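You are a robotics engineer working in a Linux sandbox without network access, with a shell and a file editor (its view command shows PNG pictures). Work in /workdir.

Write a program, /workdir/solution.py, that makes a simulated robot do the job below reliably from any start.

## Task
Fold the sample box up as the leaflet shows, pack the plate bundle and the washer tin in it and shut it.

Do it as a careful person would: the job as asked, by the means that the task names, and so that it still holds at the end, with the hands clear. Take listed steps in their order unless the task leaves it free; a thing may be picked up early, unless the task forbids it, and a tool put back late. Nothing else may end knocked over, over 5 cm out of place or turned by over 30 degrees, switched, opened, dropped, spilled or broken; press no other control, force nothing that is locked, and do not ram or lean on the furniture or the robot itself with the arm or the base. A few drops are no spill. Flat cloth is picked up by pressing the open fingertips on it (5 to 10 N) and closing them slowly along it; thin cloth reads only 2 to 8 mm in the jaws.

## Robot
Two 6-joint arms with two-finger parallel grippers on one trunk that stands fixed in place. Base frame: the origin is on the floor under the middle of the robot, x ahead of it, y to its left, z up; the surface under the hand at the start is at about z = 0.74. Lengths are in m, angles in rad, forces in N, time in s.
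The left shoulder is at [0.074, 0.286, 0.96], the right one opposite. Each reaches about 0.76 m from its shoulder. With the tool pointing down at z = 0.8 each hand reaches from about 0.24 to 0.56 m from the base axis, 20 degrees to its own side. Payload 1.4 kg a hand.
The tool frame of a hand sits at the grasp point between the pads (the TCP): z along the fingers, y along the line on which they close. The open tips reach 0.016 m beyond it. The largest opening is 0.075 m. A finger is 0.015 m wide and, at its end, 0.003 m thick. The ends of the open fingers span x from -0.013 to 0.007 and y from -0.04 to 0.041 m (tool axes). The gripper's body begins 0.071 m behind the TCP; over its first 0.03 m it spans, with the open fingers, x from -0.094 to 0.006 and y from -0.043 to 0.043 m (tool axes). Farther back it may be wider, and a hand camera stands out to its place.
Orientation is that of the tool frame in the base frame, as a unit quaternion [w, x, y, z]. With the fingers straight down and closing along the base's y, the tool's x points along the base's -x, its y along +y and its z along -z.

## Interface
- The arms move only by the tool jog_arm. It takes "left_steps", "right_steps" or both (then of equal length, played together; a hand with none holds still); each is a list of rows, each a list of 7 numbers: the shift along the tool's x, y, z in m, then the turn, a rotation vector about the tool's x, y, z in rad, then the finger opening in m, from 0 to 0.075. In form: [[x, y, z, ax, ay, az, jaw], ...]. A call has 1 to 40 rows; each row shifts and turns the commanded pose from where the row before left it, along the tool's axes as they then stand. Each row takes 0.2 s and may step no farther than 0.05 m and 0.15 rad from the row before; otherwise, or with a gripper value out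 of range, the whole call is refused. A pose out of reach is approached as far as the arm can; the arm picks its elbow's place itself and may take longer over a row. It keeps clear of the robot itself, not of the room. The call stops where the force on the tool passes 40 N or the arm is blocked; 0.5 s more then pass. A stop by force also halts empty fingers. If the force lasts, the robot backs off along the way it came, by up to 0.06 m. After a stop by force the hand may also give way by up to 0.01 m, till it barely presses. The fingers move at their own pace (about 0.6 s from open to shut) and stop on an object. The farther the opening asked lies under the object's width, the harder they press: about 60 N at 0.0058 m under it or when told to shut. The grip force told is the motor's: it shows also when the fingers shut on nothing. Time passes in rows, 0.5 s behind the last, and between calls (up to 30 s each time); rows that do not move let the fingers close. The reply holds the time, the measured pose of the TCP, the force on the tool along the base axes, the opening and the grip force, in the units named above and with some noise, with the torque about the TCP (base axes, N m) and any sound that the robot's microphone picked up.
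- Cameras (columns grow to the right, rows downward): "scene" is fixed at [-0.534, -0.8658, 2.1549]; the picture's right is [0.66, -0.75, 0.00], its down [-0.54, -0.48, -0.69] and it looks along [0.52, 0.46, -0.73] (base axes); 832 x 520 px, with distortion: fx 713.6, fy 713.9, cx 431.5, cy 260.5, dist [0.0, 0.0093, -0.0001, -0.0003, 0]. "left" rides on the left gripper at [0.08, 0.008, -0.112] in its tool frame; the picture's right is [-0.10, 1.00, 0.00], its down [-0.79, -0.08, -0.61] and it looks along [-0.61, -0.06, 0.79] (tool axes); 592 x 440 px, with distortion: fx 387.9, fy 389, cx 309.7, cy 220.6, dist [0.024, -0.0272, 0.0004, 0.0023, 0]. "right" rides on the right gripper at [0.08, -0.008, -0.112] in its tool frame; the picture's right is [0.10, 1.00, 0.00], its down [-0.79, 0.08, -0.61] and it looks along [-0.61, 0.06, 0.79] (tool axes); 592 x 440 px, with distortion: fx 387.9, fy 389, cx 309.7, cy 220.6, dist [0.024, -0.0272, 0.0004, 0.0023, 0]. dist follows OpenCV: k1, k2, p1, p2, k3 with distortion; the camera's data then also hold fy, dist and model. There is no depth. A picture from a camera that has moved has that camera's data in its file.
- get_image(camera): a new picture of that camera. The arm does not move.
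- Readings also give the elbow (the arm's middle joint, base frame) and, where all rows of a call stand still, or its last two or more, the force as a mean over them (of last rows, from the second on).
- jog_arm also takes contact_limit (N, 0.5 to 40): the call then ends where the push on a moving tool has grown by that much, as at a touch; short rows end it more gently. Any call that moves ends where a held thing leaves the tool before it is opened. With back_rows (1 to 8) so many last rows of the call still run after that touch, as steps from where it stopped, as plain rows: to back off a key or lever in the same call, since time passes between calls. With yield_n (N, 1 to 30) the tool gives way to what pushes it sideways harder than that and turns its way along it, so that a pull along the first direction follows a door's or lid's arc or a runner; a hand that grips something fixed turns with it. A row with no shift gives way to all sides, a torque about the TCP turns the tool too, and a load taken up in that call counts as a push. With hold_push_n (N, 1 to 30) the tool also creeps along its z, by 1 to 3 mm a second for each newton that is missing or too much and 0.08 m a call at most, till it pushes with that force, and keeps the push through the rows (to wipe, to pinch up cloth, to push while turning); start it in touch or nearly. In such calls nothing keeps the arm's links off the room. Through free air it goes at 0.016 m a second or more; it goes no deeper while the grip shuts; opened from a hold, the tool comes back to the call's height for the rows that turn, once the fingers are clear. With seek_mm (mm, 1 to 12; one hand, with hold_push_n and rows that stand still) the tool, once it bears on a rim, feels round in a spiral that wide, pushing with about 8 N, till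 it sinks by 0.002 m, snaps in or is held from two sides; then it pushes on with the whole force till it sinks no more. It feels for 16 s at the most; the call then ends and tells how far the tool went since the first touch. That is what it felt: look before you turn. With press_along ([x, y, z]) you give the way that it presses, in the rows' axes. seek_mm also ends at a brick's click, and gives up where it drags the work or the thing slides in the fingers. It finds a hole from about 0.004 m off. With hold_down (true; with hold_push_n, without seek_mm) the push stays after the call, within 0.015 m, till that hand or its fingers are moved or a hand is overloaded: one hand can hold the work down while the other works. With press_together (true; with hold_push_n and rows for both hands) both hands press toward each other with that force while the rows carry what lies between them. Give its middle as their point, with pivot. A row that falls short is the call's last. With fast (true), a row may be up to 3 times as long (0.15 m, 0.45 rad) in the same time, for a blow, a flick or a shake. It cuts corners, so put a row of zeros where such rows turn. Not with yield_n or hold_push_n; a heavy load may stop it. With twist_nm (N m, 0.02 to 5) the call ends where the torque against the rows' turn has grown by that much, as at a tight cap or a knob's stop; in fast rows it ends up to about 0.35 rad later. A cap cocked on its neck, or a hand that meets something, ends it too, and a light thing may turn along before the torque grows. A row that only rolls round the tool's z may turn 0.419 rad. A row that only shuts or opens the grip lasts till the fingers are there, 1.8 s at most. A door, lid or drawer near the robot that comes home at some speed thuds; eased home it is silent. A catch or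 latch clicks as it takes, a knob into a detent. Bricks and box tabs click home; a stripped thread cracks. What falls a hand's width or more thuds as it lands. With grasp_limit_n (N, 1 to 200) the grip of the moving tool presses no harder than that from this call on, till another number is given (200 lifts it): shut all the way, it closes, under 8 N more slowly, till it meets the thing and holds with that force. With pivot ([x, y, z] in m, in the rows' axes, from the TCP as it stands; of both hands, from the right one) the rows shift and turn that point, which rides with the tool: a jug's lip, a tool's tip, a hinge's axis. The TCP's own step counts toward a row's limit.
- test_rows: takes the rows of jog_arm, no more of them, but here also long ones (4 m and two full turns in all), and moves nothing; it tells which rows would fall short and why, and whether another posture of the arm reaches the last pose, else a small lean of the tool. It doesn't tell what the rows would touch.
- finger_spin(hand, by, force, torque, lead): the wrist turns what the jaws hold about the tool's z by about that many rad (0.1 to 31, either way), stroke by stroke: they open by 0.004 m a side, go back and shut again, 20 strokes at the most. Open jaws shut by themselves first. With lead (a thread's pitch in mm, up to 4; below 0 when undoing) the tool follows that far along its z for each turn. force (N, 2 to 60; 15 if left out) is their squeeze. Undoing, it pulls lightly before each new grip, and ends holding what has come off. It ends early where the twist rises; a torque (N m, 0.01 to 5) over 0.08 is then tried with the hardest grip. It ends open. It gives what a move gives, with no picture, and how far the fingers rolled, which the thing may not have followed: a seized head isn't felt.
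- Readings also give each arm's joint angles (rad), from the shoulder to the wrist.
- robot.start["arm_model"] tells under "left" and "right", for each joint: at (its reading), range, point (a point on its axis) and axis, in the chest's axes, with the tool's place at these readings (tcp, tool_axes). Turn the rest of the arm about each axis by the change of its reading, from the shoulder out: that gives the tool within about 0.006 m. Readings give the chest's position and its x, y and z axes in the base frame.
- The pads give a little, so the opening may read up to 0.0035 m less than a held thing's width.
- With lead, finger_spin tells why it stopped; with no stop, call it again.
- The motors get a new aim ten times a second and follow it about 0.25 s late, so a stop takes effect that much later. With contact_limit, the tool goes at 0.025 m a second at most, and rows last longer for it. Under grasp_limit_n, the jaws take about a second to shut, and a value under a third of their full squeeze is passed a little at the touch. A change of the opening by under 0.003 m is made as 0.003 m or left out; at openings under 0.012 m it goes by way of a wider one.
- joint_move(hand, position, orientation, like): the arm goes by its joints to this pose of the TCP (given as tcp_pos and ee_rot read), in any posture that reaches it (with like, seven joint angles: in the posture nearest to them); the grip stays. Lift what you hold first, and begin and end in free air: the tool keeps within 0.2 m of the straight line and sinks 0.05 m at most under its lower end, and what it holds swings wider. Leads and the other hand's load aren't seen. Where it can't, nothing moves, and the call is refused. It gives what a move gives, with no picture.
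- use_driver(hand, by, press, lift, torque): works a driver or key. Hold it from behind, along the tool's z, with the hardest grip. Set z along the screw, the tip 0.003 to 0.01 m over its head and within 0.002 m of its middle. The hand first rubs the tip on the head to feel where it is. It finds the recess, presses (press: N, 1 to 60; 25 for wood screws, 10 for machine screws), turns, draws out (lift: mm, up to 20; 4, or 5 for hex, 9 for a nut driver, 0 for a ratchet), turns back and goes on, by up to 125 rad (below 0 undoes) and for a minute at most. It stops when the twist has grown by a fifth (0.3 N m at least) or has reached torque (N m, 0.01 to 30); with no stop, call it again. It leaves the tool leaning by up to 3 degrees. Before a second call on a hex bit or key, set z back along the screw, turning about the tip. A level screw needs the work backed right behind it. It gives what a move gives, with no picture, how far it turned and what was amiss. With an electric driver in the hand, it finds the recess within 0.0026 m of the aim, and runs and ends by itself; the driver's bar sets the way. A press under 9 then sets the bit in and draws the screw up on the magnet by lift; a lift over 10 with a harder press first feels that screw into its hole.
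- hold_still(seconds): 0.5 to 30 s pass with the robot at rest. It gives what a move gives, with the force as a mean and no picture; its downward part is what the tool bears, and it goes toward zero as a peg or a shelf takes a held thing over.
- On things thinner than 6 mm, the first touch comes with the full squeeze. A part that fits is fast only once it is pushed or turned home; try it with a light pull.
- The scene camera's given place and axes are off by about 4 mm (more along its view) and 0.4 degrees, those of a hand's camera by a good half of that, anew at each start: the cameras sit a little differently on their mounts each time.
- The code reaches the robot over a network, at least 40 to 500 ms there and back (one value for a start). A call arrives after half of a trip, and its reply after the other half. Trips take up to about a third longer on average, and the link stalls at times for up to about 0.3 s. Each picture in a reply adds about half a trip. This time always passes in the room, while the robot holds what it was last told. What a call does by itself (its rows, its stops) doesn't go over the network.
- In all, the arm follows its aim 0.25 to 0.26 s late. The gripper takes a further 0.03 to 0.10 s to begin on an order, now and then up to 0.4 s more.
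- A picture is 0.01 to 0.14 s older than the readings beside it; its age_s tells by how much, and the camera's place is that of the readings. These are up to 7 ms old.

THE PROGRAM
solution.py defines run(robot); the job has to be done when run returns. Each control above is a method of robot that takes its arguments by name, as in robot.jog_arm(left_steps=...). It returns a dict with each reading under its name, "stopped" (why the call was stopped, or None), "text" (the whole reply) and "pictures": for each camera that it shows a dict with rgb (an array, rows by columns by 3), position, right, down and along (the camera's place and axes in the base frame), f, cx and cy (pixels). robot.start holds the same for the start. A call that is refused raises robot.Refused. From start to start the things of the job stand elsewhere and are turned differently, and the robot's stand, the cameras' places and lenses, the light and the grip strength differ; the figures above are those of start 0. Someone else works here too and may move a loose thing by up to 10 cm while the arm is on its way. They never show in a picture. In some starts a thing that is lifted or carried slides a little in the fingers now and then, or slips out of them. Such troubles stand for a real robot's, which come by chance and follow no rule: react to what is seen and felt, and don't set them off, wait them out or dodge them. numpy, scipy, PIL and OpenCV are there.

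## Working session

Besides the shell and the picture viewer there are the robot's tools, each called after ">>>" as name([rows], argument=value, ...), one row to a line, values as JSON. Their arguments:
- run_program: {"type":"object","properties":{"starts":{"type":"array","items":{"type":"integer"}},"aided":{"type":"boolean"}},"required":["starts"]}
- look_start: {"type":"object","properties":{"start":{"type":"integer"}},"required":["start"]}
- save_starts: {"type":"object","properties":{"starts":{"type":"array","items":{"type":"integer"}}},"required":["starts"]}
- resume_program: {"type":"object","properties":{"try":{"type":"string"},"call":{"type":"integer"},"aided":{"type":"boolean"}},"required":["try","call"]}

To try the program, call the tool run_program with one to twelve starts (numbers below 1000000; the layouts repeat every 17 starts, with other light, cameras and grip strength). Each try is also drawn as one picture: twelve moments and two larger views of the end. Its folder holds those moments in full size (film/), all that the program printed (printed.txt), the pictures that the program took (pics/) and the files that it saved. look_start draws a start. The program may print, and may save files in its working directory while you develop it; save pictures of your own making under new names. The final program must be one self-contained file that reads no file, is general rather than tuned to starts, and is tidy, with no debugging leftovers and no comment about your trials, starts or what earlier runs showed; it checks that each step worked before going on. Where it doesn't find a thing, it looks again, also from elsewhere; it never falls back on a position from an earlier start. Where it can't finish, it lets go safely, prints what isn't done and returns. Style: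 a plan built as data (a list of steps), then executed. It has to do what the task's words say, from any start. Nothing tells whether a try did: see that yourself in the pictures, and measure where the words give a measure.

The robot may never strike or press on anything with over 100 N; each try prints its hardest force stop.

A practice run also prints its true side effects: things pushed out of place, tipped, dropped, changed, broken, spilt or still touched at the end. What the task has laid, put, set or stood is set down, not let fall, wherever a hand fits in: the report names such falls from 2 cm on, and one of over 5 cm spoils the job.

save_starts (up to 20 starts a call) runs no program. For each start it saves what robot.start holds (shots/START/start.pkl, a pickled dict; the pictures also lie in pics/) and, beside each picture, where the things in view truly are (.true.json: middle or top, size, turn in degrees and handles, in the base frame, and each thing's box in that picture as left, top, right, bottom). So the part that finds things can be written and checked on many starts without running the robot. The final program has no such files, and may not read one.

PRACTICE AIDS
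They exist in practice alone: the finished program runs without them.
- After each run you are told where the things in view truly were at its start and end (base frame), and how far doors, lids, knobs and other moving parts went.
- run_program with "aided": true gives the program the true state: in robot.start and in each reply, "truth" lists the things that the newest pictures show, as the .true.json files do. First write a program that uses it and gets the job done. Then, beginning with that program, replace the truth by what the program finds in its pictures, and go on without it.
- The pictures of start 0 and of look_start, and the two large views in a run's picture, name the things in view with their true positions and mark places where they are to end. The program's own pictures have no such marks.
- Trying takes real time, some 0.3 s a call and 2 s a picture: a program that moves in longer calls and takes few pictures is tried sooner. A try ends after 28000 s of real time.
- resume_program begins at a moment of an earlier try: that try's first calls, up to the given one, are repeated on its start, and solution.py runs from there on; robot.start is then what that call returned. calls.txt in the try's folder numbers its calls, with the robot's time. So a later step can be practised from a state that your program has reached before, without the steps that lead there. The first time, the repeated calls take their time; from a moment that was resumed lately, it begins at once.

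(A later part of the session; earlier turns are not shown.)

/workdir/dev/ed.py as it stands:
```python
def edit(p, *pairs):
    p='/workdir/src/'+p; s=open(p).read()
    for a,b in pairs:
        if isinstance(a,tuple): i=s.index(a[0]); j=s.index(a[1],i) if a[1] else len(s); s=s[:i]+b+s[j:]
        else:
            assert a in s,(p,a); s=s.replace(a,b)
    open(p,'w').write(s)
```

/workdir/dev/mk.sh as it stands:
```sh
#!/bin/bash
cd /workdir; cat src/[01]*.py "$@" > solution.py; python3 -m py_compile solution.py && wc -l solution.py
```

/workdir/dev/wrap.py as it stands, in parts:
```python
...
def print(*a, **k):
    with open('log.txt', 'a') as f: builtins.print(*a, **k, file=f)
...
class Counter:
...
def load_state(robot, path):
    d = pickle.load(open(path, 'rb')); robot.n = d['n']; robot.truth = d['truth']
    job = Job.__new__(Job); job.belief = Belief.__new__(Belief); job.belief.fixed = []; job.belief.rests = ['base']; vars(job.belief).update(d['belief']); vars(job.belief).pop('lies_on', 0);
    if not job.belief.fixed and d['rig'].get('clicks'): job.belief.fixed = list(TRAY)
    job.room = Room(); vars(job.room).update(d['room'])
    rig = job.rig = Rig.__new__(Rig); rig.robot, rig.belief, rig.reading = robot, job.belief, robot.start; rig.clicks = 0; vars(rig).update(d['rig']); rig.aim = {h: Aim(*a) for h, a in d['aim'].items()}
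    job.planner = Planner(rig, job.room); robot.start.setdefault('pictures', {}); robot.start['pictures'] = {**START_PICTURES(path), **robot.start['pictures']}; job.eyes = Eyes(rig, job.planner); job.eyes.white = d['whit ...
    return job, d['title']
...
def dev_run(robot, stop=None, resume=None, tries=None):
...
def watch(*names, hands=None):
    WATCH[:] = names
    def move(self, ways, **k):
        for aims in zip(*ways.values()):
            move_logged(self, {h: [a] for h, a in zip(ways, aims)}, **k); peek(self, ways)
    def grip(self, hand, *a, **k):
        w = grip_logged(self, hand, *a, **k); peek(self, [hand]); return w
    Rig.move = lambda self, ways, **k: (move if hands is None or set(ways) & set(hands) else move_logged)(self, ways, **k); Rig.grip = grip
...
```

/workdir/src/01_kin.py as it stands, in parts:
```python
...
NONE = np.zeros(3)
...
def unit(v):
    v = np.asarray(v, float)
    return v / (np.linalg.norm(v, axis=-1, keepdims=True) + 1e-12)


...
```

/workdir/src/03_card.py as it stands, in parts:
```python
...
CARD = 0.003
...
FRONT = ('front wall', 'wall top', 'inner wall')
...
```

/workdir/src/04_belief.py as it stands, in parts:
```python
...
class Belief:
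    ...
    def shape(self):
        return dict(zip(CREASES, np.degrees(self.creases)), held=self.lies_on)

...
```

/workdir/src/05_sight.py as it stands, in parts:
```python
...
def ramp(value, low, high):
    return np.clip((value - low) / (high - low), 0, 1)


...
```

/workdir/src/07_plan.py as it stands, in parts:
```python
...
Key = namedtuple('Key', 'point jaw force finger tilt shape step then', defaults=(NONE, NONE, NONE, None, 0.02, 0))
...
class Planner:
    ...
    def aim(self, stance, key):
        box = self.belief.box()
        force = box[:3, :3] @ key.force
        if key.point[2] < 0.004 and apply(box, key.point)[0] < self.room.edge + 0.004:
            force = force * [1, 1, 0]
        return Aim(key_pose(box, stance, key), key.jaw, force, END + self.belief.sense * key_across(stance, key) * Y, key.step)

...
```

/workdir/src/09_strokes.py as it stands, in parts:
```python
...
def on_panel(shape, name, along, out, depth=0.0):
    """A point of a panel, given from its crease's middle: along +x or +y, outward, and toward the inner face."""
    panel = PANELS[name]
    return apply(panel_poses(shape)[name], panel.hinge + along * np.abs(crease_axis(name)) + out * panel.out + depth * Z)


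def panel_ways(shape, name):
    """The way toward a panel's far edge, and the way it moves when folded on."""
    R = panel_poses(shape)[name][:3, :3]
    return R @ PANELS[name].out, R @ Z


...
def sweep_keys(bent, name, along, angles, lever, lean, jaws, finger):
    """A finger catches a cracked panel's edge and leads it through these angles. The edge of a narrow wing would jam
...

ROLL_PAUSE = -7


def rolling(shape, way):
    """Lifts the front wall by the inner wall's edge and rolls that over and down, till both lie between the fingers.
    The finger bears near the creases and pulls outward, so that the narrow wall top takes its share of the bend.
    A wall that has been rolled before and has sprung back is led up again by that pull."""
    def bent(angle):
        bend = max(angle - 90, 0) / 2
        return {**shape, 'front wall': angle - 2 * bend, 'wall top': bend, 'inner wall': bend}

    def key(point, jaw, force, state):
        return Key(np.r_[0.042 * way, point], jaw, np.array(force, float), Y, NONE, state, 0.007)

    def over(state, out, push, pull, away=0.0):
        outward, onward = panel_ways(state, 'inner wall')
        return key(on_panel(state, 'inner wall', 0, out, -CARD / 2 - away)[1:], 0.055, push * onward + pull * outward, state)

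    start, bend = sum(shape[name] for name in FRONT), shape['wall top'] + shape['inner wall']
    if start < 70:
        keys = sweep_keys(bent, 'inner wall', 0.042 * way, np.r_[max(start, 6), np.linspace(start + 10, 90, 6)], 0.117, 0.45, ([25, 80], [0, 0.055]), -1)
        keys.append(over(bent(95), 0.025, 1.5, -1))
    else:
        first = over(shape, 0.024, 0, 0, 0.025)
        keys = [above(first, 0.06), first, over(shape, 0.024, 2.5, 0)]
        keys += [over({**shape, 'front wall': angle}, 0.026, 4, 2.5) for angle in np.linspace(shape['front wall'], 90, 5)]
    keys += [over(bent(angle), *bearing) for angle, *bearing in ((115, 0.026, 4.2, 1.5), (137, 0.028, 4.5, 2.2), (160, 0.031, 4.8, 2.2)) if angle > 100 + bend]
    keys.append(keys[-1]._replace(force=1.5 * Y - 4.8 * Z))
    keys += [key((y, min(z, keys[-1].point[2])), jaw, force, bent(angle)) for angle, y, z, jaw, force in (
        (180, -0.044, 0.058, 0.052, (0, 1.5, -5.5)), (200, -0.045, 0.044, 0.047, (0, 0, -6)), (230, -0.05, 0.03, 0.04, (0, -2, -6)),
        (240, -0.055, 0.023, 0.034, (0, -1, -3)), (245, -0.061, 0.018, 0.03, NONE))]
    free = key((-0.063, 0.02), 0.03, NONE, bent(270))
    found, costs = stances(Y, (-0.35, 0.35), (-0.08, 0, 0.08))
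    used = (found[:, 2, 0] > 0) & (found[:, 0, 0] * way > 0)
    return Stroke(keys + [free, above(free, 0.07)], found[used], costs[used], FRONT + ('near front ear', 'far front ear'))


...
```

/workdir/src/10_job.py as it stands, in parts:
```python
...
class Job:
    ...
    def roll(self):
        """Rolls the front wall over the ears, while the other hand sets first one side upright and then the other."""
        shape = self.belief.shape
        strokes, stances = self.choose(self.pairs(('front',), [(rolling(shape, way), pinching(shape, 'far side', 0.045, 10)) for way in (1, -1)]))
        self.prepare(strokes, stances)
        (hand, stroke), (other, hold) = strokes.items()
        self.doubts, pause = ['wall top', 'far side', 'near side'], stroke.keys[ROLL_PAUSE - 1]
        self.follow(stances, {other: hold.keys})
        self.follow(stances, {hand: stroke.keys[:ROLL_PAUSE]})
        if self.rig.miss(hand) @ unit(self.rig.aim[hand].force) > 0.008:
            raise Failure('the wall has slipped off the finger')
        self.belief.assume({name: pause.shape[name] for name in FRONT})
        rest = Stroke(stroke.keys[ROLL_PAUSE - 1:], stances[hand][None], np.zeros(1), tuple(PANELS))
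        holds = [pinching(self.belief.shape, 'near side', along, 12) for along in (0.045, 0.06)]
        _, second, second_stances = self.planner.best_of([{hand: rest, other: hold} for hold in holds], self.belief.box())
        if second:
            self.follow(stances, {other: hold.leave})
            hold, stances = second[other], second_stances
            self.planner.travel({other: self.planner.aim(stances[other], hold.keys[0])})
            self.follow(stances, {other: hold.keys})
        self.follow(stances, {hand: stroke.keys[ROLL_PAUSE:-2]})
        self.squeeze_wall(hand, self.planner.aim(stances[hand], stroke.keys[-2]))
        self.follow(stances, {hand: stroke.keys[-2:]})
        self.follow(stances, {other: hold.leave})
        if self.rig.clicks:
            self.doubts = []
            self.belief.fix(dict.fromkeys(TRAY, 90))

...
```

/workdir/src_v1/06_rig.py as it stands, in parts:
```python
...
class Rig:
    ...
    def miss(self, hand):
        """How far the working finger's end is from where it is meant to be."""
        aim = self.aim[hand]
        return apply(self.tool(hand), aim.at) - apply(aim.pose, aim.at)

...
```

>>> resume_program(try="126_start221", call=204, aided=true)

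```text
start 221: the program crashed; ended at 581 s after 6 calls; force stops 0; side effects: sample box inner is still touched; sample box left side is still touched; picture: runs/134_start221/film.png
truly, at the start (base frame, m): sample box middle [0.324, 0.105, 0.741], turned -174.0 degrees; plate bundle middle [0.347, -0.306, 0.748], turned -33.0 degrees; sample box inside top [0.325, 0.103, 0.743], turned -174.0 degrees; washer tin middle [0.473, -0.294, 0.748], turned -116.0 degrees; sample box right back ear middle [0.223, -0.015, 0.741], turned to 0.0 degrees (shut 90.0, open 0.0); sample box right side middle [0.211, 0.092, 0.741], turned to -0.0 degrees (shut 90.0, open 0.0); sample box back wall middle [0.337, -0.003, 0.741], turned to -0.0 degrees (shut 90.0, open 0.0); sample box right lid wing middle [0.246, -0.122, 0.741], turned to 0.0 degrees (shut 90.0, open 0.0); sample box lid middle [0.348, -0.107, 0.741], turned to 0.0 degrees (shut 90.0, open 0.0); sample box right front ear middle [0.199, 0.199, 0.741], turned to -0.0 degrees (shut 90.0, open 0.0); sample box front wall middle [0.312, 0.214, 0.741], turned to -0.0 degrees (shut 90.0, open 0.0); sample box left back ear middle [0.45, 0.011, 0.741], turned to 0.0 degrees (shut 90.0, open 0.0); sample box left side middle [0.438, 0.118, 0.741], turned to -0.0 degrees (shut 90.0, open 0.0); sample box wall top middle [0.309, 0.244, 0.741], turned to -0.0 degrees (shut 90.0, open 0.0); sample box left lid wing middle [0.451, -0.099, 0.741], turned to 0.0 degrees (shut 90.0, open 0.0); sample box inner wall middle [0.305, 0.275, 0.741], turned to 0.0 degrees (shut 90.0, open 0.0)
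truly, at the end (base frame, m): sample box middle [0.371, 0.123, 0.741], turned -175.0 degrees; sample box inside top [0.371, 0.121, 0.743], turned -175.0 degrees; washer tin middle [0.473, -0.294, 0.748], turned -116.0 degrees; sample box inner wall middle [0.362, 0.233, 0.784], turned to 107.2 degrees (shut 90.0, open 0.0); sample box right front ear middle [0.305, 0.196, 0.772], turned to 89.4 degrees (shut 90.0, open 0.0); sample box left back ear middle [0.434, 0.046, 0.769], turned to 83.8 degrees (shut 90.0, open 0.0); sample box left side middle [0.457, 0.129, 0.769], turned to 89.6 degrees (shut 90.0, open 0.0); sample box front wall middle [0.362, 0.229, 0.754], turned to 27.0 degrees (shut 90.0, open 0.0); sample box wall top middle [0.36, 0.255, 0.769], turned to 18.4 degrees (shut 90.0, open 0.0); sample box left front ear middle [0.422, 0.207, 0.769], turned to 87.0 degrees (shut 90.0, open 0.0); sample box right side middle [0.282, 0.116, 0.769], turned to 84.8 degrees (shut 90.0, open 0.0); sample box back wall middle [0.379, 0.014, 0.741], turned to 0.1 degrees (shut 90.0, open 0.0); sample box right back ear middle [0.317, 0.039, 0.772], turned to 87.2 degrees (shut 90.0, open 0.0); sample box left lid wing middle [0.491, -0.085, 0.742], turned to 1.0 degrees (shut 90.0, open 0.0); sample box lid middle [0.387, -0.09, 0.742], turned to -0.1 degrees (shut 90.0, open 0.0); folding leaflet middle [0.69, 0.039, 0.873], turned -102.0 degrees
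truly, parts that move: sample box right back ear turns from 90 (shut) to 0 (open) degrees: 0 at the start, 0 to 87.4 on the way, 87.2 at the end; sample box right side turns from 90 (shut) to 0 (open) degrees: -0 at the start, -0 to 91.2 on the way, 84.8 at the end; sample box back wall turns from 90 (shut) to 0 (open) degrees: -0 at the start, -0.1 to 0.1 on the way, 0.1 at the end; sample box right lid wing turns from 90 (shut) to 0 (open) degrees: 0 at the start, 0 to 11.7 on the way, 11.7 at the end; sample box lid turns from 90 (shut) to 0 (open) degrees: 0 at the start, -0.1 to 0 on the way, -0.1 at the end; sample box right front ear turns from 90 (shut) to 0 (open) degrees: -0 at the start, -0 to 120 on the way, 89.4 at the end; sample box front wall turns from 90 (shut) to 0 (open) degrees: -0 at the start, -0 to 66.7 on the way, 27 at the end; sample box left back ear turns from 90 (shut) to 0 (open) degrees: 0 at the start, 0 to 83.9 on the way, 83.8 at the end
Traceback (most recent call last):
  File "solution.py", line 2489, in run
    job.roll()
    ~~~~~~~~^^
  File "solution.py", line 2001, in roll
    raise Failure('the wall has slipped off the finger')
<run_path>.Failure: the wall has slipped off the finger
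```

```bash
cd /workdir; grep -v "plan cost" runs/134_start221/log.txt | cut -c1-150 | tail -32; grep "plan cost" runs/134_start221/log.txt | cut -c1-150 | head -2
```

```text
    fit #206 l 48/51 [-0.6  1.4 -0.4] 0.1s
    fit #207 r 42/46 [ 0.1 -0.5  0.1] 0.1s
      #208 r aim [-86.5  45.   35.9] miss [-0.7 -1.5  1.7] F [-1.  -1.  11.2] w2.1
      #209 l aim [ 42.  -50.7  62.5] miss [ -7.3   1.6 -12.3] F [-0.4 -0.7  1.1] w54.6
        ~#210  fw 27 wt 18 iw 107 tilt 0
    plan cost 0.3 option 0 of 2 {'l': ([0.34, 0.03, -0.94], [0.94, 0.08, 0.34]), 'r': ([0.0, -0.56, -0.83], [0.0, 0.83, -0.56])} at [383.3 118.4] 0.1s
```

```bash
cd /workdir/dev; cat > /tmp/e.py <<'EOF'
from ed import edit
s = open('/workdir/src/09_strokes.py').read()
old = s[s.index('def rolling(shape, way):'):s.index("    keys += [over(bent(angle), *bearing)")]
new = '''def rolling(shape, way):
    """Lifts the front wall by the inner wall's edge and rolls that over and down, till both lie between the fingers.
    The finger bears near the creases and pulls outward, so that the narrow wall top takes its share of the bend.
    A wall that has been rolled far and has sprung back is lifted by its corner, which the finger then rides over."""
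    def bent(angle):
        half = max(angle - 90, bend) / 2
        return {**shape, 'front wall': angle - 2 * half, 'wall top': half, 'inner wall': half}

    def key(point, jaw, force, state):
        return Key(np.r_[0.042 * way, point], jaw, np.array(force, float), Y, NONE, state, 0.007)

    def over(state, out, push, pull):
        outward, onward = panel_ways(state, 'inner wall')
        return key(on_panel(state, 'inner wall', 0, out, -CARD / 2)[1:], 0.055, push * onward + pull * outward, state)

    def lifting(name, lever, beyond):
        angles = np.r_[max(start, 6), np.linspace(start + 10, 90 + bend, 6)] - beyond
        return sweep_keys(lambda angle: bent(angle + beyond), name, 0.042 * way, angles, lever, 0.45, ([25, 80], [0, 0.055]), -1)

    start, bend = sum(shape[name] for name in FRONT), shape['wall top'] + shape['inner wall']
    bend *= bend > 15
    if bend < 55:
        keys = lifting('inner wall', 0.117, 0) + [over(bent(95 + bend), 0.025, 1.5, -1)]
    else:
        keys = lifting('front wall', 0.055, bend)
        keys += [key((-0.082, 0.068), 0.055, 3 * Y, bent(90 + bend))] + [over(bent(90 + bend), out, 5, 2.5) for out in (0.012, 0.028)]
'''
edit('09_strokes.py', (old, new))
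EOF
PYTHONPATH=$PYTHONPATH:. python3 /tmp/e.py; cat > x.py <<'EOF'
def run(robot):
    job, _ = load_state(Counter(robot), '/workdir/runs/126_start221/state0204.pkl')
    watch(*FRONT, 'near front ear', hands=['left'])
    try: job.roll()
    except Failure as e: print(e)
EOF
cd ..; dev/mk.sh dev/wrap.py dev/x.py
```

```text
2489 solution.py
```

>>> resume_program(try="126_start221", call=204, aided=true)

```text
start 221: the program ran to its end; ended at 601 s after 35 calls; force stops 0; side effects: sample box inner is still touched; sample box left side is still touched; picture: runs/135_start221/film.png
truly, at the start (base frame, m): sample box middle [0.324, 0.105, 0.741], turned -174.0 degrees; plate bundle middle [0.347, -0.306, 0.748], turned -33.0 degrees; sample box inside top [0.325, 0.103, 0.743], turned -174.0 degrees; washer tin middle [0.473, -0.294, 0.748], turned -116.0 degrees; sample box right back ear middle [0.223, -0.015, 0.741], turned to 0.0 degrees (shut 90.0, open 0.0); sample box right side middle [0.211, 0.092, 0.741], turned to -0.0 degrees (shut 90.0, open 0.0); sample box back wall middle [0.337, -0.003, 0.741], turned to -0.0 degrees (shut 90.0, open 0.0); sample box right lid wing middle [0.246, -0.122, 0.741], turned to 0.0 degrees (shut 90.0, open 0.0); sample box lid middle [0.348, -0.107, 0.741], turned to 0.0 degrees (shut 90.0, open 0.0); sample box right front ear middle [0.199, 0.199, 0.741], turned to -0.0 degrees (shut 90.0, open 0.0); sample box front wall middle [0.312, 0.214, 0.741], turned to -0.0 degrees (shut 90.0, open 0.0); sample box left back ear middle [0.45, 0.011, 0.741], turned to 0.0 degrees (shut 90.0, open 0.0); sample box left side middle [0.438, 0.118, 0.741], turned to -0.0 degrees (shut 90.0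, open 0.0); sample box wall top middle [0.309, 0.244, 0.741], turned to -0.0 degrees (shut 90.0, open 0.0); sample box left lid wing middle [0.451, -0.099, 0.741], turned to 0.0 degrees (shut 90.0, open 0.0); sample box inner wall middle [0.305, 0.275, 0.741], turned to 0.0 degrees (shut 90.0, open 0.0)
truly, at the end (base frame, m): sample box middle [0.371, 0.12, 0.741], turned -175.0 degrees; plate bundle middle [0.347, -0.306, 0.748], turned -33.0 degrees; sample box inside top [0.372, 0.119, 0.743], turned -175.0 degrees; washer tin middle [0.473, -0.294, 0.748], turned -116.0 degrees; sample box inner wall middle [0.365, 0.188, 0.795], turned to 99.1 degrees (shut 90.0, open 0.0); sample box wall top middle [0.362, 0.215, 0.798], turned to 18.5 degrees (shut 90.0, open 0.0); sample box left back ear middle [0.436, 0.045, 0.769], turned to 83.8 degrees (shut 90.0, open 0.0); sample box front wall middle [0.363, 0.208, 0.768], turned to 75.6 degrees (shut 90.0, open 0.0); sample box right front ear middle [0.308, 0.185, 0.768], turned to 104.7 degrees (shut 90.0, open 0.0); sample box left side middle [0.458, 0.128, 0.769], turned to 89.9 degrees (shut 90.0, open 0.0); sample box left front ear middle [0.421, 0.204, 0.769], turned to 88.8 degrees (shut 90.0, open 0.0); sample box right side middle [0.286, 0.112, 0.769], turned to 91.5 degrees (shut 90.0, open 0.0); sample box back wall middle [0.382, 0.011, 0.742], turned to 0.1 degrees (shut 90.0, open 0.0); sample box right back ear middle [0.323, 0.036, 0.768], turned to 87.2 degrees (shut 90.0, open 0.0); sample box left lid wing middle [0.494, -0.086, 0.742], turned to 1.0 degrees (shut 90.0, open 0.0); sample box lid middle [0.391, -0.092, 0.742], turned to -0.1 degrees (shut 90.0, open 0.0)
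truly, parts that move: sample box right back ear turns from 90 (shut) to 0 (open) degrees: 0 at the start, 0 to 87.3 on the way, 87.2 at the end; sample box right side turns from 90 (shut) to 0 (open) degrees: -0 at the start, -0 to 91.6 on the way, 91.5 at the end; sample box back wall turns from 90 (shut) to 0 (open) degrees: -0 at the start, -0 to 0.2 on the way, 0.1 at the end; sample box right lid wing turns from 90 (shut) to 0 (open) degrees: 0 at the start, 0 to 11.7 on the way, 11.7 at the end; sample box lid turns from 90 (shut) to 0 (open) degrees: 0 at the start, -0.1 to 0 on the way, -0.1 at the end; sample box right front ear turns from 90 (shut) to 0 (open) degrees: -0 at the start, -0 to 105.9 on the way, 104.7 at the end; sample box front wall turns from 90 (shut) to 0 (open) degrees: -0 at the start, -0 to 90.4 on the way, 75.6 at the end; sample box left back ear turns from 90 (shut) to 0 (open) degrees: 0 at the start, 0 to 83.8 on the way, 83.8 at the end
```

```bash
cd /workdir; grep -v "plan cost" runs/135_start221/log.txt | cut -c1-150 | sed 's/^ *//' | tail -62; grep "plan cost" runs/135_start221/log.txt | cut -c1-150 | head -2
```

```text
fit #207 l 105/119 [-0.1  1.8  0.1] 0.1s
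fit #208 r 42/47 [ 0.4 -0.5  0. ] 0.1s
#209 r aim [-86.5  45.   35.9] miss [ 0.3 -1.4 -1. ] F [-1.7 -2.1 11. ] w2.1
#210 l aim [  42.  -144.4   72.7] miss [ 2.5 -1.  -0. ] F [-1.   0.2 -0.9] w0.0
~#211  fw 14 wt 15 iw 80 nfe 89 tilt 0
#212 l aim [  42.  -144.4   12.7] miss [ 3.2 -0.6 -0.9] F [ 0.2 -0.2  0.5] w0.0
~#213  fw 14 wt 15 iw 80 nfe 89 tilt 0
#214 l aim [  42.  -144.4    2.7] miss [ 3.2 -0.3  0.8] F [0.2 0.5 2.7] w0.0
~#215  fw 14 wt 15 iw 80 nfe 89 tilt 0
#216 l aim [  42.  -144.4    2.7] miss [3.7 0.  1.2] F [1.8 0.3 4.3] w0.0
~#217  fw 14 wt 15 iw 80 nfe 89 tilt 0
#218 l aim [  42.  -132.4    5. ] miss [ 4.8 -2.3  3.1] F [-1.6 -5.5  0.5] w0.0
~#219  fw 17 wt 15 iw 80 nfe 89 tilt 0
#220 l aim [  42.  -129.9   17.3] miss [4.9 4.4 7.9] F [ 0.4 -3.2  1.2] w0.0
~#221  fw 35 wt 15 iw 80 nfe 89 tilt 0
#222 l aim [  42.  -123.    27.1] miss [ 5.1 10.   6.5] F [-0.7 -1.1  0. ] w10.2
~#223  fw 50 wt 15 iw 80 nfe 89 tilt 0
#224 l aim [  42.  -113.6   35.1] miss [4.  7.2 4.7] F [-2.  -2.1 -1.1] w24.0
~#225  fw 59 wt 15 iw 80 nfe 89 tilt 1
#226 l aim [  42.  -102.3   41.6] miss [3.2 5.2 4.2] F [-1.2 -0.5 -1. ] w37.8
~#227  fw 70 wt 15 iw 80 nfe 89 tilt 1
#228 l aim [ 42.  -92.9  45.5] miss [3.2 3.8 2.5] F [ 0.4 -3.   0. ] w51.6
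~#229  fw 80 wt 15 iw 80 nfe 89 tilt 1
#230 l aim [ 42.  -83.1  47.1] miss [3.9 2.8 0.9] F [ 0.7 -3.2 -0.2] w54.3
~#231  fw 90 wt 15 iw 80 nfe 91 tilt 1
#232 l aim [ 42. -82.  72.] miss [-1.6 10.6  0.9] F [-0.7  0.1  0.1] w54.6
~#233  fw 64 wt 16 iw 81 nfe 90 tilt 0
#234 l aim [ 42.  -64.6  65.2] miss [-5.1  5.4 -5.8] F [-1.2 -0.9  2.8] w54.6
~#235  fw 69 wt 19 iw 98 nfe 97 tilt 0
#236 l aim [ 42.  -48.7  63.4] miss [-4.7  4.  -7.8] F [ 0.4 -0.4  1.6] w54.6
~#237  fw 76 wt 18 iw 99 nfe 106 tilt 0
#238 l aim [ 42.  -48.7  63.4] miss [-5.2  3.7 -8. ] F [ 0.8 -0.2  1.1] w54.6
~#239  fw 76 wt 18 iw 99 nfe 105 tilt 0
the wall has slipped off the finger
    plan cost 1.8 option 0 of 2 {'l': ([0.34, 0.03, -0.94], [0.94, 0.08, 0.34]), 'r': ([0.0, -0.56, -0.83], [0.0, 0.83, -0.56])} at [383.3 118.4] 0.2s
```

```bash
cd /workdir/dev; cat > /tmp/e.py <<'EOF'
from ed import edit
s = open('/workdir/src/09_strokes.py').read()
old = s[s.index('    def over(state, out, push, pull):'):s.index("    free = key((-0.063, 0.02)")]
new = '''    def over(angle, out, push, pull):
        outward, onward = panel_ways(bent(angle), 'inner wall')
        return key(on_panel(bent(angle), 'inner wall', 0, out, -CARD / 2)[1:], 0.055, push * onward + pull * outward, bent(angle))

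    def lifting(name, lever, beyond):
        angles = np.r_[max(start, 6), np.linspace(start + 10, 90 + bend, 6)] - beyond
        return sweep_keys(lambda angle: bent(angle + beyond), name, 0.042 * way, angles, lever, 0.45, ([25, 80], [0, 0.055]), -1)

    start, bend = sum(shape[name] for name in FRONT), shape['wall top'] + shape['inner wall']
    bend *= bend > 15
    if bend < 55:
        keys = lifting('inner wall', 0.117, 0) + [over(95 + bend, 0.025, 1.5, -1)]
        keys += [over(*bearing) for bearing in ((115, 0.026, 4.2, 1.5), (137, 0.028, 4.5, 2.2), (160, 0.031, 4.8, 2.2)) if bearing[0] > 100 + bend]
    else:
        keys = lifting('front wall', 0.055, bend)
        keys += [key(point, 0.075, 3 * Y - press * Z, bent(90 + bend)) for *point, press in ((-0.082, 0.065, 0), (-0.07, 0.06, 5), (-0.05, 0.054, 5))]
    last = keys[-1]._replace(force=1.5 * Y - 4.8 * Z)
    keys += [last] + [key((y, min(z, last.point[2])), jaw + (last.jaw - 0.055) * ramp(angle, 230, 180), force, bent(angle)) for angle, y, z, jaw, force in (
        (180, -0.044, 0.058, 0.052, (0, 1.5, -5.5)), (200, -0.045, 0.044, 0.047, (0, 0, -6)), (230, -0.05, 0.03, 0.04, (0, -2, -6)),
        (240, -0.055, 0.023, 0.034, (0, -1, -3)), (245, -0.061, 0.018, 0.03, NONE))]
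'''
edit('09_strokes.py', (old, new))
EOF
PYTHONPATH=$PYTHONPATH:. python3 /tmp/e.py; grep -n "def ramp" -A3 ../src/*.py; cd ..; dev/mk.sh dev/wrap.py dev/x.py
```

```text
../src/05_sight.py:22:def ramp(value, low, high):
../src/05_sight.py-23-    return np.clip((value - low) / (high - low), 0, 1)
../src/05_sight.py-24-
../src/05_sight.py-25-
2489 solution.py
```

>>> resume_program(try="126_start221", call=204, aided=true)

```text
start 221: the program ran to its end; ended at 602 s after 35 calls; force stops 0; side effects: sample box inner is still touched; sample box left side is still touched; picture: runs/136_start221/film.png
truly, at the start (base frame, m): sample box middle [0.324, 0.105, 0.741], turned -174.0 degrees; plate bundle middle [0.347, -0.306, 0.748], turned -33.0 degrees; sample box inside top [0.325, 0.103, 0.743], turned -174.0 degrees; washer tin middle [0.473, -0.294, 0.748], turned -116.0 degrees; sample box right back ear middle [0.223, -0.015, 0.741], turned to 0.0 degrees (shut 90.0, open 0.0); sample box right side middle [0.211, 0.092, 0.741], turned to -0.0 degrees (shut 90.0, open 0.0); sample box back wall middle [0.337, -0.003, 0.741], turned to -0.0 degrees (shut 90.0, open 0.0); sample box right lid wing middle [0.246, -0.122, 0.741], turned to 0.0 degrees (shut 90.0, open 0.0); sample box lid middle [0.348, -0.107, 0.741], turned to 0.0 degrees (shut 90.0, open 0.0); sample box right front ear middle [0.199, 0.199, 0.741], turned to -0.0 degrees (shut 90.0, open 0.0); sample box front wall middle [0.312, 0.214, 0.741], turned to -0.0 degrees (shut 90.0, open 0.0); sample box left back ear middle [0.45, 0.011, 0.741], turned to 0.0 degrees (shut 90.0, open 0.0); sample box left side middle [0.438, 0.118, 0.741], turned to -0.0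 degrees (shut 90.0, open 0.0); sample box wall top middle [0.309, 0.244, 0.741], turned to -0.0 degrees (shut 90.0, open 0.0); sample box left lid wing middle [0.451, -0.099, 0.741], turned to 0.0 degrees (shut 90.0, open 0.0); sample box inner wall middle [0.305, 0.275, 0.741], turned to 0.0 degrees (shut 90.0, open 0.0)
truly, at the end (base frame, m): sample box middle [0.373, 0.12, 0.741], turned -174.0 degrees; sample box inside top [0.373, 0.119, 0.743], turned -174.0 degrees; washer tin middle [0.473, -0.294, 0.748], turned -116.0 degrees; sample box wall top middle [0.364, 0.214, 0.799], turned to 19.0 degrees (shut 90.0, open 0.0); sample box inner wall middle [0.366, 0.188, 0.793], turned to 102.5 degrees (shut 90.0, open 0.0); sample box front wall middle [0.364, 0.208, 0.768], turned to 76.8 degrees (shut 90.0, open 0.0); sample box right front ear middle [0.309, 0.189, 0.768], turned to 96.9 degrees (shut 90.0, open 0.0); sample box left back ear middle [0.437, 0.045, 0.769], turned to 83.8 degrees (shut 90.0, open 0.0); sample box left side middle [0.459, 0.129, 0.769], turned to 90.2 degrees (shut 90.0, open 0.0); sample box left front ear middle [0.422, 0.204, 0.769], turned to 88.9 degrees (shut 90.0, open 0.0); sample box right side middle [0.287, 0.112, 0.769], turned to 92.0 degrees (shut 90.0, open 0.0); sample box back wall middle [0.383, 0.011, 0.742], turned to 0.1 degrees (shut 90.0, open 0.0); sample box right back ear middle [0.324, 0.036, 0.768], turned to 87.2 degrees (shut 90.0, open 0.0); sample box left lid wing middle [0.496, -0.085, 0.742], turned to 1.0 degrees (shut 90.0, open 0.0); sample box lid middle [0.393, -0.092, 0.742], turned to -0.1 degrees (shut 90.0, open 0.0); folding leaflet middle [0.69, 0.039, 0.873], turned -102.0 degrees
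truly, parts that move: sample box right back ear turns from 90 (shut) to 0 (open) degrees: 0 at the start, 0 to 87.3 on the way, 87.2 at the end; sample box right side turns from 90 (shut) to 0 (open) degrees: -0 at the start, -0 to 92 on the way, 92 at the end; sample box back wall turns from 90 (shut) to 0 (open) degrees: -0 at the start, -0 to 0.3 on the way, 0.1 at the end; sample box right lid wing turns from 90 (shut) to 0 (open) degrees: 0 at the start, 0 to 11.7 on the way, 11.7 at the end; sample box lid turns from 90 (shut) to 0 (open) degrees: 0 at the start, -0.1 to 0 on the way, -0.1 at the end; sample box right front ear turns from 90 (shut) to 0 (open) degrees: -0 at the start, -0 to 102.2 on the way, 96.9 at the end; sample box front wall turns from 90 (shut) to 0 (open) degrees: -0 at the start, -0 to 90.3 on the way, 76.8 at the end; sample box left back ear turns from 90 (shut) to 0 (open) degrees: 0 at the start, 0 to 83.8 on the way, 83.8 at the end
```

```bash
cd /workdir; grep -v "plan cost" runs/136_start221/log.txt | cut -c1-150 | sed 's/^ *//' | tail -n +24; grep "plan cost" runs/136_start221/log.txt | cut -c1-150 | head -2
```

```text
#230 l aim [ 42.  -83.1  47.1] miss [3.5 2.3 0.8] F [-0.  -3.2 -0.1] w54.3
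~#231  fw 90 wt 15 iw 80 nfe 90 tilt 1
#232 l aim [ 42. -82.  69.] miss [-0.4  4.7 -0.6] F [-0.7 -0.8  0.1] w75.0
~#233  fw 69 wt 16 iw 81 nfe 90 tilt 0
#234 l aim [ 42. -70.  64.] miss [-4.6  6.9 -3.6] F [ 2.4 -1.   4.4] w75.0
~#235  fw 70 wt 19 iw 96 nfe 94 tilt 0
#236 l aim [ 42. -50.  58.] miss [-5.5  7.5 -6. ] F [ 2.3 -0.8  2.5] w75.0
~#237  fw 79 wt 19 iw 100 nfe 102 tilt 0
#238 l aim [ 42. -50.  58.] miss [-6.3  5.6 -7.4] F [ 1.3 -0.8  2.4] w75.0
~#239  fw 77 wt 19 iw 102 nfe 97 tilt 0
the wall has slipped off the finger
    plan cost 1.8 option 0 of 2 {'l': ([0.34, 0.03, -0.94], [0.94, 0.08, 0.34]), 'r': ([0.0, -0.56, -0.83], [0.0, 0.83, -0.56])} at [383.3 118.4] 0.2s
```

```bash
cd /workdir/dev; cat > /tmp/e.py <<'EOF'
from ed import edit
edit('09_strokes.py', ("ROLL_PAUSE = -7\n", '''ROLL_PAUSE = -7


def rolled_far(shape):
    return shape['wall top'] + shape['inner wall'] > 55
'''), ("""    if bend < 55:
        keys = lifting('inner wall', 0.117, 0) + [over(95 + bend, 0.025, 1.5, -1)]
        keys += [over(*bearing) for bearing in ((115, 0.026, 4.2, 1.5), (137, 0.028, 4.5, 2.2), (160, 0.031, 4.8, 2.2)) if bearing[0] > 100 + bend]
    else:
        keys = lifting('front wall', 0.055, bend)
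        keys += [key(point, 0.075, 3 * Y - press * Z, bent(90 + bend)) for *point, press in ((-0.082, 0.065, 0), (-0.07, 0.06, 5), (-0.05, 0.054, 5))]
""", """    if rolled_far(shape):
        keys = lifting('front wall', 0.055, bend)
        keys += [key(point, 0.075, 3 * Y - press * Z, bent(90 + bend)) for *point, press in ((-0.082, 0.065, 0), (-0.07, 0.06, 5), (-0.05, 0.054, 5))]
    else:
        keys = lifting('inner wall', 0.117, 0) + [over(95 + bend, 0.025, 1.5, -1)]
        keys += [over(*bearing) for bearing in ((115, 0.026, 4.2, 1.5), (137, 0.028, 4.5, 2.2), (160, 0.031, 4.8, 2.2)) if bearing[0] > 100 + bend]
"""))
edit('10_job.py', ("        if self.rig.miss(hand) @ unit(self.rig.aim[hand].force) > 0.008:", "        if not rolled_far(shape) and self.rig.miss(hand) @ unit(pause.force) > 0.008:"))
EOF
grep -n "self.rig.aim\[hand\].force\|def aim" -A6 ../src/07_plan.py | head -20
```

```text
200:    def aim(self, stance, key):
201-        box = self.belief.box()
202-        force = box[:3, :3] @ key.force
203-        if key.point[2] < 0.004 and apply(box, key.point)[0] < self.room.edge + 0.004:
204-            force = force * [1, 1, 0]
205-        return Aim(key_pose(box, stance, key), key.jaw, force, END + self.belief.sense * key_across(stance, key) * Y, key.step)
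206-
```

```bash
cd /workdir/dev; sed -i 's/@ unit(pause.force) > 0.008/@ unit(self.rig.aim[hand].force) > 0.008/' /tmp/e.py; PYTHONPATH=$PYTHONPATH:. python3 /tmp/e.py; grep -n "rolled_far" ../src/*.py; cd ..; dev/mk.sh dev/wrap.py dev/x.py
```

```text
../src/09_strokes.py:186:def rolled_far(shape):
../src/09_strokes.py:211:    if rolled_far(shape):
../src/10_job.py:214:        if not rolled_far(shape) and self.rig.miss(hand) @ unit(self.rig.aim[hand].force) > 0.008:
2493 solution.py
```

>>> resume_program(try="126_start221", call=204, aided=true)

```text
start 221: the program ran to its end; ended at 638 s after 65 calls; force stops 0; side effects: none; picture: runs/137_start221/film.png
truly, at the start (base frame, m): sample box middle [0.324, 0.105, 0.741], turned -174.0 degrees; plate bundle middle [0.347, -0.306, 0.748], turned -33.0 degrees; sample box inside top [0.325, 0.103, 0.743], turned -174.0 degrees; washer tin middle [0.473, -0.294, 0.748], turned -116.0 degrees; sample box right back ear middle [0.223, -0.015, 0.741], turned to 0.0 degrees (shut 90.0, open 0.0); sample box right side middle [0.211, 0.092, 0.741], turned to -0.0 degrees (shut 90.0, open 0.0); sample box back wall middle [0.337, -0.003, 0.741], turned to -0.0 degrees (shut 90.0, open 0.0); sample box right lid wing middle [0.246, -0.122, 0.741], turned to 0.0 degrees (shut 90.0, open 0.0); sample box lid middle [0.348, -0.107, 0.741], turned to 0.0 degrees (shut 90.0, open 0.0); sample box right front ear middle [0.199, 0.199, 0.741], turned to -0.0 degrees (shut 90.0, open 0.0); sample box front wall middle [0.312, 0.214, 0.741], turned to -0.0 degrees (shut 90.0, open 0.0); sample box left back ear middle [0.45, 0.011, 0.741], turned to 0.0 degrees (shut 90.0, open 0.0); sample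 box left side middle [0.438, 0.118, 0.741], turned to -0.0 degrees (shut 90.0, open 0.0); sample box wall top middle [0.309, 0.244, 0.741], turned to -0.0 degrees (shut 90.0, open 0.0); sample box left lid wing middle [0.451, -0.099, 0.741], turned to 0.0 degrees (shut 90.0, open 0.0); sample box inner wall middle [0.305, 0.275, 0.741], turned to 0.0 degrees (shut 90.0, open 0.0)
truly, at the end (base frame, m): sample box middle [0.373, 0.121, 0.741], turned -175.0 degrees; sample box inside top [0.373, 0.119, 0.743], turned -175.0 degrees; washer tin middle [0.473, -0.294, 0.748], turned -116.0 degrees; sample box wall top middle [0.366, 0.199, 0.797], turned to 88.0 degrees (shut 90.0, open 0.0); sample box right front ear middle [0.309, 0.194, 0.769], turned to 89.6 degrees (shut 90.0, open 0.0); sample box front wall middle [0.366, 0.203, 0.769], turned to 89.5 degrees (shut 90.0, open 0.0); sample box inner wall middle [0.367, 0.196, 0.77], turned to 91.2 degrees (shut 90.0, open 0.0); sample box right back ear middle [0.323, 0.037, 0.769], turned to 87.2 degrees (shut 90.0, open 0.0); sample box right side middle [0.287, 0.114, 0.769], turned to 89.5 degrees (shut 90.0, open 0.0); sample box left front ear middle [0.423, 0.204, 0.769], turned to 89.6 degrees (shut 90.0, open 0.0); sample box back wall middle [0.383, 0.012, 0.741], turned to 0.0 degrees (shut 90.0, open 0.0); sample box left side middle [0.46, 0.129, 0.769], turned to 89.6 degrees (shut 90.0, open 0.0); sample box left back ear middle [0.438, 0.045, 0.769], turned to 83.7 degrees (shut 90.0, open 0.0); sample box right lid wing middle [0.29, -0.104, 0.746], turned to 11.6 degrees (shut 90.0, open 0.0); sample box lid middle [0.392, -0.091, 0.741], turned to -0.0 degrees (shut 90.0, open 0.0); sample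 box left lid wing middle [0.495, -0.086, 0.742], turned to 1.0 degrees (shut 90.0, open 0.0)
truly, parts that move: sample box right back ear turns from 90 (shut) to 0 (open) degrees: 0 at the start, 0 to 87.3 on the way, 87.2 at the end; sample box right side turns from 90 (shut) to 0 (open) degrees: -0 at the start, -0 to 90.1 on the way, 89.5 at the end; sample box back wall turns from 90 (shut) to 0 (open) degrees: -0 at the start, -0 to 0.4 on the way, 0 at the end; sample box right lid wing turns from 90 (shut) to 0 (open) degrees: 0 at the start, 0 to 11.7 on the way, 11.6 at the end; sample box lid turns from 90 (shut) to 0 (open) degrees: 0 at the start, -0.1 to 0 on the way, -0 at the end; sample box right front ear turns from 90 (shut) to 0 (open) degrees: -0 at the start, -0 to 95.2 on the way, 89.6 at the end; sample box front wall turns from 90 (shut) to 0 (open) degrees: -0 at the start, -0 to 90.5 on the way, 89.5 at the end; sample box left back ear turns from 90 (shut) to 0 (open) degrees: 0 at the start, 0 to 83.8 on the way, 83.7 at the end
```

```bash
cd /workdir; d=$(ls -d runs/13*_start221 | tail -1); echo $d; grep -v "plan cost" $d/log.txt | cut -c1-150 | sed 's/^ *//' | tail -n +31; grep "plan cost" $d/log.txt | cut -c1-150 | head -2
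```

```text
runs/137_start221
~#237  fw 80 wt 20 iw 103 nfe 89 tilt 0
#238 l aim [ 42.  -50.   57.8] miss [-7.3  8.2 -9.3] F [0.  0.2 1.4] w75.0
~#239  fw 80 wt 20 iw 103 nfe 89 tilt 0
#240 r aim [-86.5  45.  100.9] miss [0.7 0.2 0.5] F [ 0.4 -0.4 -0.1] w39.9
#242 r aim [86.5 45.  35.6] miss [-0.6 -0.3  0.1] F [ 1.4  2.6 12.4] w2.1
#243 l aim [ 42.  -44.   56.7] miss [ -8.7   5.7 -10.3] F [ 1.1 -0.6  1.7] w72.0
~#244  fw 80 wt 19 iw 104 nfe 89 tilt 0
#245 l aim [ 42.  -45.   46.7] miss [-9.3  5.4 -3.9] F [0.3 1.6 3.2] w59.1
~#246  fw 81 wt 18 iw 108 nfe 89 tilt 0
#247 l aim [ 42.  -50.   32.7] miss [ -9.1  -3.7 -13. ] F [0.1 1.3 1.3] w39.6
~#248  fw 90 wt 25 iw 132 nfe 90 tilt 0
#249 l aim [ 42.  -55.   25.7] miss [-8.4  0.9 -7.1] F [-0.7  0.7  1.6] w33.9
~#250  fw 90 wt 26 iw 132 nfe 90 tilt 0
#251 l aim [ 42.  -61.   20.7] miss [-5.6  7.1 -3.2] F [0.7 2.2 0.7] w31.2
~#252  fw 90 wt 25 iw 132 nfe 90 tilt 0
#253 l grip 0 -> 8.4
~#254  fw 90 wt 57 iw 122 nfe 90 tilt 1
#255 l grip 0 -> 9.0
~#256  fw 90 wt 59 iw 121 nfe 90 tilt 0
#257 l aim [-76.9 -87.6  56. ] miss [0.9 3.5 7.9] F [ 0.4 -0.1 27.9] w9.3
~#258  fw 90 wt 62 iw 118 nfe 90 tilt 0
#259 l aim [-76.9 -87.6  56. ] miss [0.8 3.3 7.8] F [ 0.8  0.5 28.2] w9.3
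~#260  fw 90 wt 62 iw 117 nfe 90 tilt 0
#261 l aim [-76.9 -87.6  56. ] miss [0.8 3.2 7.7] F [ 0.4 -0.7 29.2] w9.3
~#262  fw 90 wt 63 iw 117 nfe 90 tilt 0
** #263 heard: click, click
#263 l grip 20 -> 20.1
~#264  fw 90 wt 89 iw 91 nfe 90 tilt 0
#265 l aim [ 42.  -63.   22.7] miss [-1.2 -1.7 -1.7] F [ 0.4 -0.7  0.2] w28.8
~#266  fw 90 wt 88 iw 91 nfe 90 tilt 0
#267 l aim [ 42.  -63.   92.7] miss [ 1.3 -2.9 -2.1] F [ 1.7 -0.8  0.1] w28.8
~#268  fw 90 wt 88 iw 91 nfe 90 tilt 0
#269 r aim [ 86.5  45.  100.6] miss [-0.1 -0.4  0.8] F [-1.1  0.3 -0.2] w39.9
    plan cost 1.8 option 0 of 2 {'l': ([0.34, 0.03, -0.94], [0.94, 0.08, 0.34]), 'r': ([0.0, -0.56, -0.83], [0.0, 0.83, -0.56])} at [383.3 118.4] 0.2s
    plan cost 0.1 option 0 of 2 {'l': ([0.34, 0.03, -0.94], [0.94, 0.08, 0.34]), 'r': ([0.0, -0.39, -0.92], [0.0, 0.92, -0.39])} at [383.5 119. ] 0.1s
```

```bash
cd /workdir; cat > dev/x.py <<'EOF'
def run(robot):
    dev_run(robot, stop='press its tabs home', resume='/workdir/runs/126_start221/state0169.pkl')
EOF
dev/mk.sh dev/wrap.py dev/x.py
```

```text
2490 solution.py
```

>>> resume_program(try="126_start221", call=169)

```text
start 221: the program ran to its end; ended at 824 s after 131 calls; force stops 0; side effects: none; picture: runs/138_start221/film.png
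truly, at the start (base frame, m): sample box middle [0.324, 0.105, 0.741], turned -174.0 degrees; plate bundle middle [0.347, -0.306, 0.748], turned -33.0 degrees; sample box inside top [0.325, 0.103, 0.743], turned -174.0 degrees; washer tin middle [0.473, -0.294, 0.748], turned -116.0 degrees; sample box right back ear middle [0.223, -0.015, 0.741], turned to 0.0 degrees (shut 90.0, open 0.0); sample box right side middle [0.211, 0.092, 0.741], turned to -0.0 degrees (shut 90.0, open 0.0); sample box back wall middle [0.337, -0.003, 0.741], turned to -0.0 degrees (shut 90.0, open 0.0); sample box right lid wing middle [0.246, -0.122, 0.741], turned to 0.0 degrees (shut 90.0, open 0.0); sample box lid middle [0.348, -0.107, 0.741], turned to 0.0 degrees (shut 90.0, open 0.0); sample box right front ear middle [0.199, 0.199, 0.741], turned to -0.0 degrees (shut 90.0, open 0.0); sample box front wall middle [0.312, 0.214, 0.741], turned to -0.0 degrees (shut 90.0, open 0.0); sample box left back ear middle [0.45, 0.011, 0.741], turned to 0.0 degrees (shut 90.0, open 0.0); sample box left side middle [0.438, 0.118, 0.741], turned to -0.0 degrees (shut 90.0, open 0.0); sample box wall top middle [0.309, 0.244, 0.741], turned to -0.0 degrees (shut 90.0, open 0.0); sample box left lid wing middle [0.451, -0.099, 0.741], turned to 0.0 degrees (shut 90.0, open 0.0); sample box inner wall middle [0.305, 0.275, 0.741], turned to 0.0 degrees (shut 90.0, open 0.0)
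truly, at the end (base frame, m): sample box middle [0.408, 0.008, 0.741], turned -178.0 degrees; plate bundle middle [0.32, -0.32, 0.748], turned -60.0 degrees; sample box inside top [0.408, 0.006, 0.743], turned -178.0 degrees; washer tin middle [0.48, -0.352, 0.748], turned -115.0 degrees; folded work shirt middle [0.39, 0.546, 0.769], turned -89.0 degrees; folded work shirt middle [0.407, 0.551, 0.749], turned -91.0 degrees; sample box lid flap middle [0.417, -0.304, 0.742], turned to 0.2 degrees (shut 90.0, open 0.0); sample box right lid wing middle [0.312, -0.212, 0.746], turned to 11.5 degrees (shut 90.0, open 0.0); sample box lid middle [0.414, -0.205, 0.742], turned to -0.0 degrees (shut 90.0, open 0.0); sample box left lid wing middle [0.518, -0.205, 0.742], turned to 1.1 degrees (shut 90.0, open 0.0); sample box wall top middle [0.404, 0.125, 0.788], turned to 15.2 degrees (shut 90.0, open 0.0); sample box inner wall middle [0.405, 0.104, 0.807], turned to 76.6 degrees (shut 90.0, open 0.0)
truly, parts that move: sample box right back ear turns from 90 (shut) to 0 (open) degrees: 0 at the start, 0 to 87.4 on the way, 86.6 at the end; sample box right side turns from 90 (shut) to 0 (open) degrees: -0 at the start, -0 to 89.7 on the way, 85 at the end; sample box back wall turns from 90 (shut) to 0 (open) degrees: -0 at the start, -0.4 to 0.1 on the way, 0 at the end; sample box right lid wing turns from 90 (shut) to 0 (open) degrees: 0 at the start, 0 to 11.7 on the way, 11.5 at the end; sample box lid turns from 90 (shut) to 0 (open) degrees: 0 at the start, -0.1 to 0.1 on the way, -0 at the end; sample box right front ear turns from 90 (shut) to 0 (open) degrees: -0 at the start, -0 to 100.4 on the way, 89.5 at the end; sample box front wall turns from 90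 (shut) to 0 (open) degrees: -0 at the start, -0 to 91.1 on the way, 52.3 at the end; sample box left back ear turns from 90 (shut) to 0 (open) degrees: 0 at the start, 0 to 83.9 on the way, 83.1 at the end
END roll the front wall over
```

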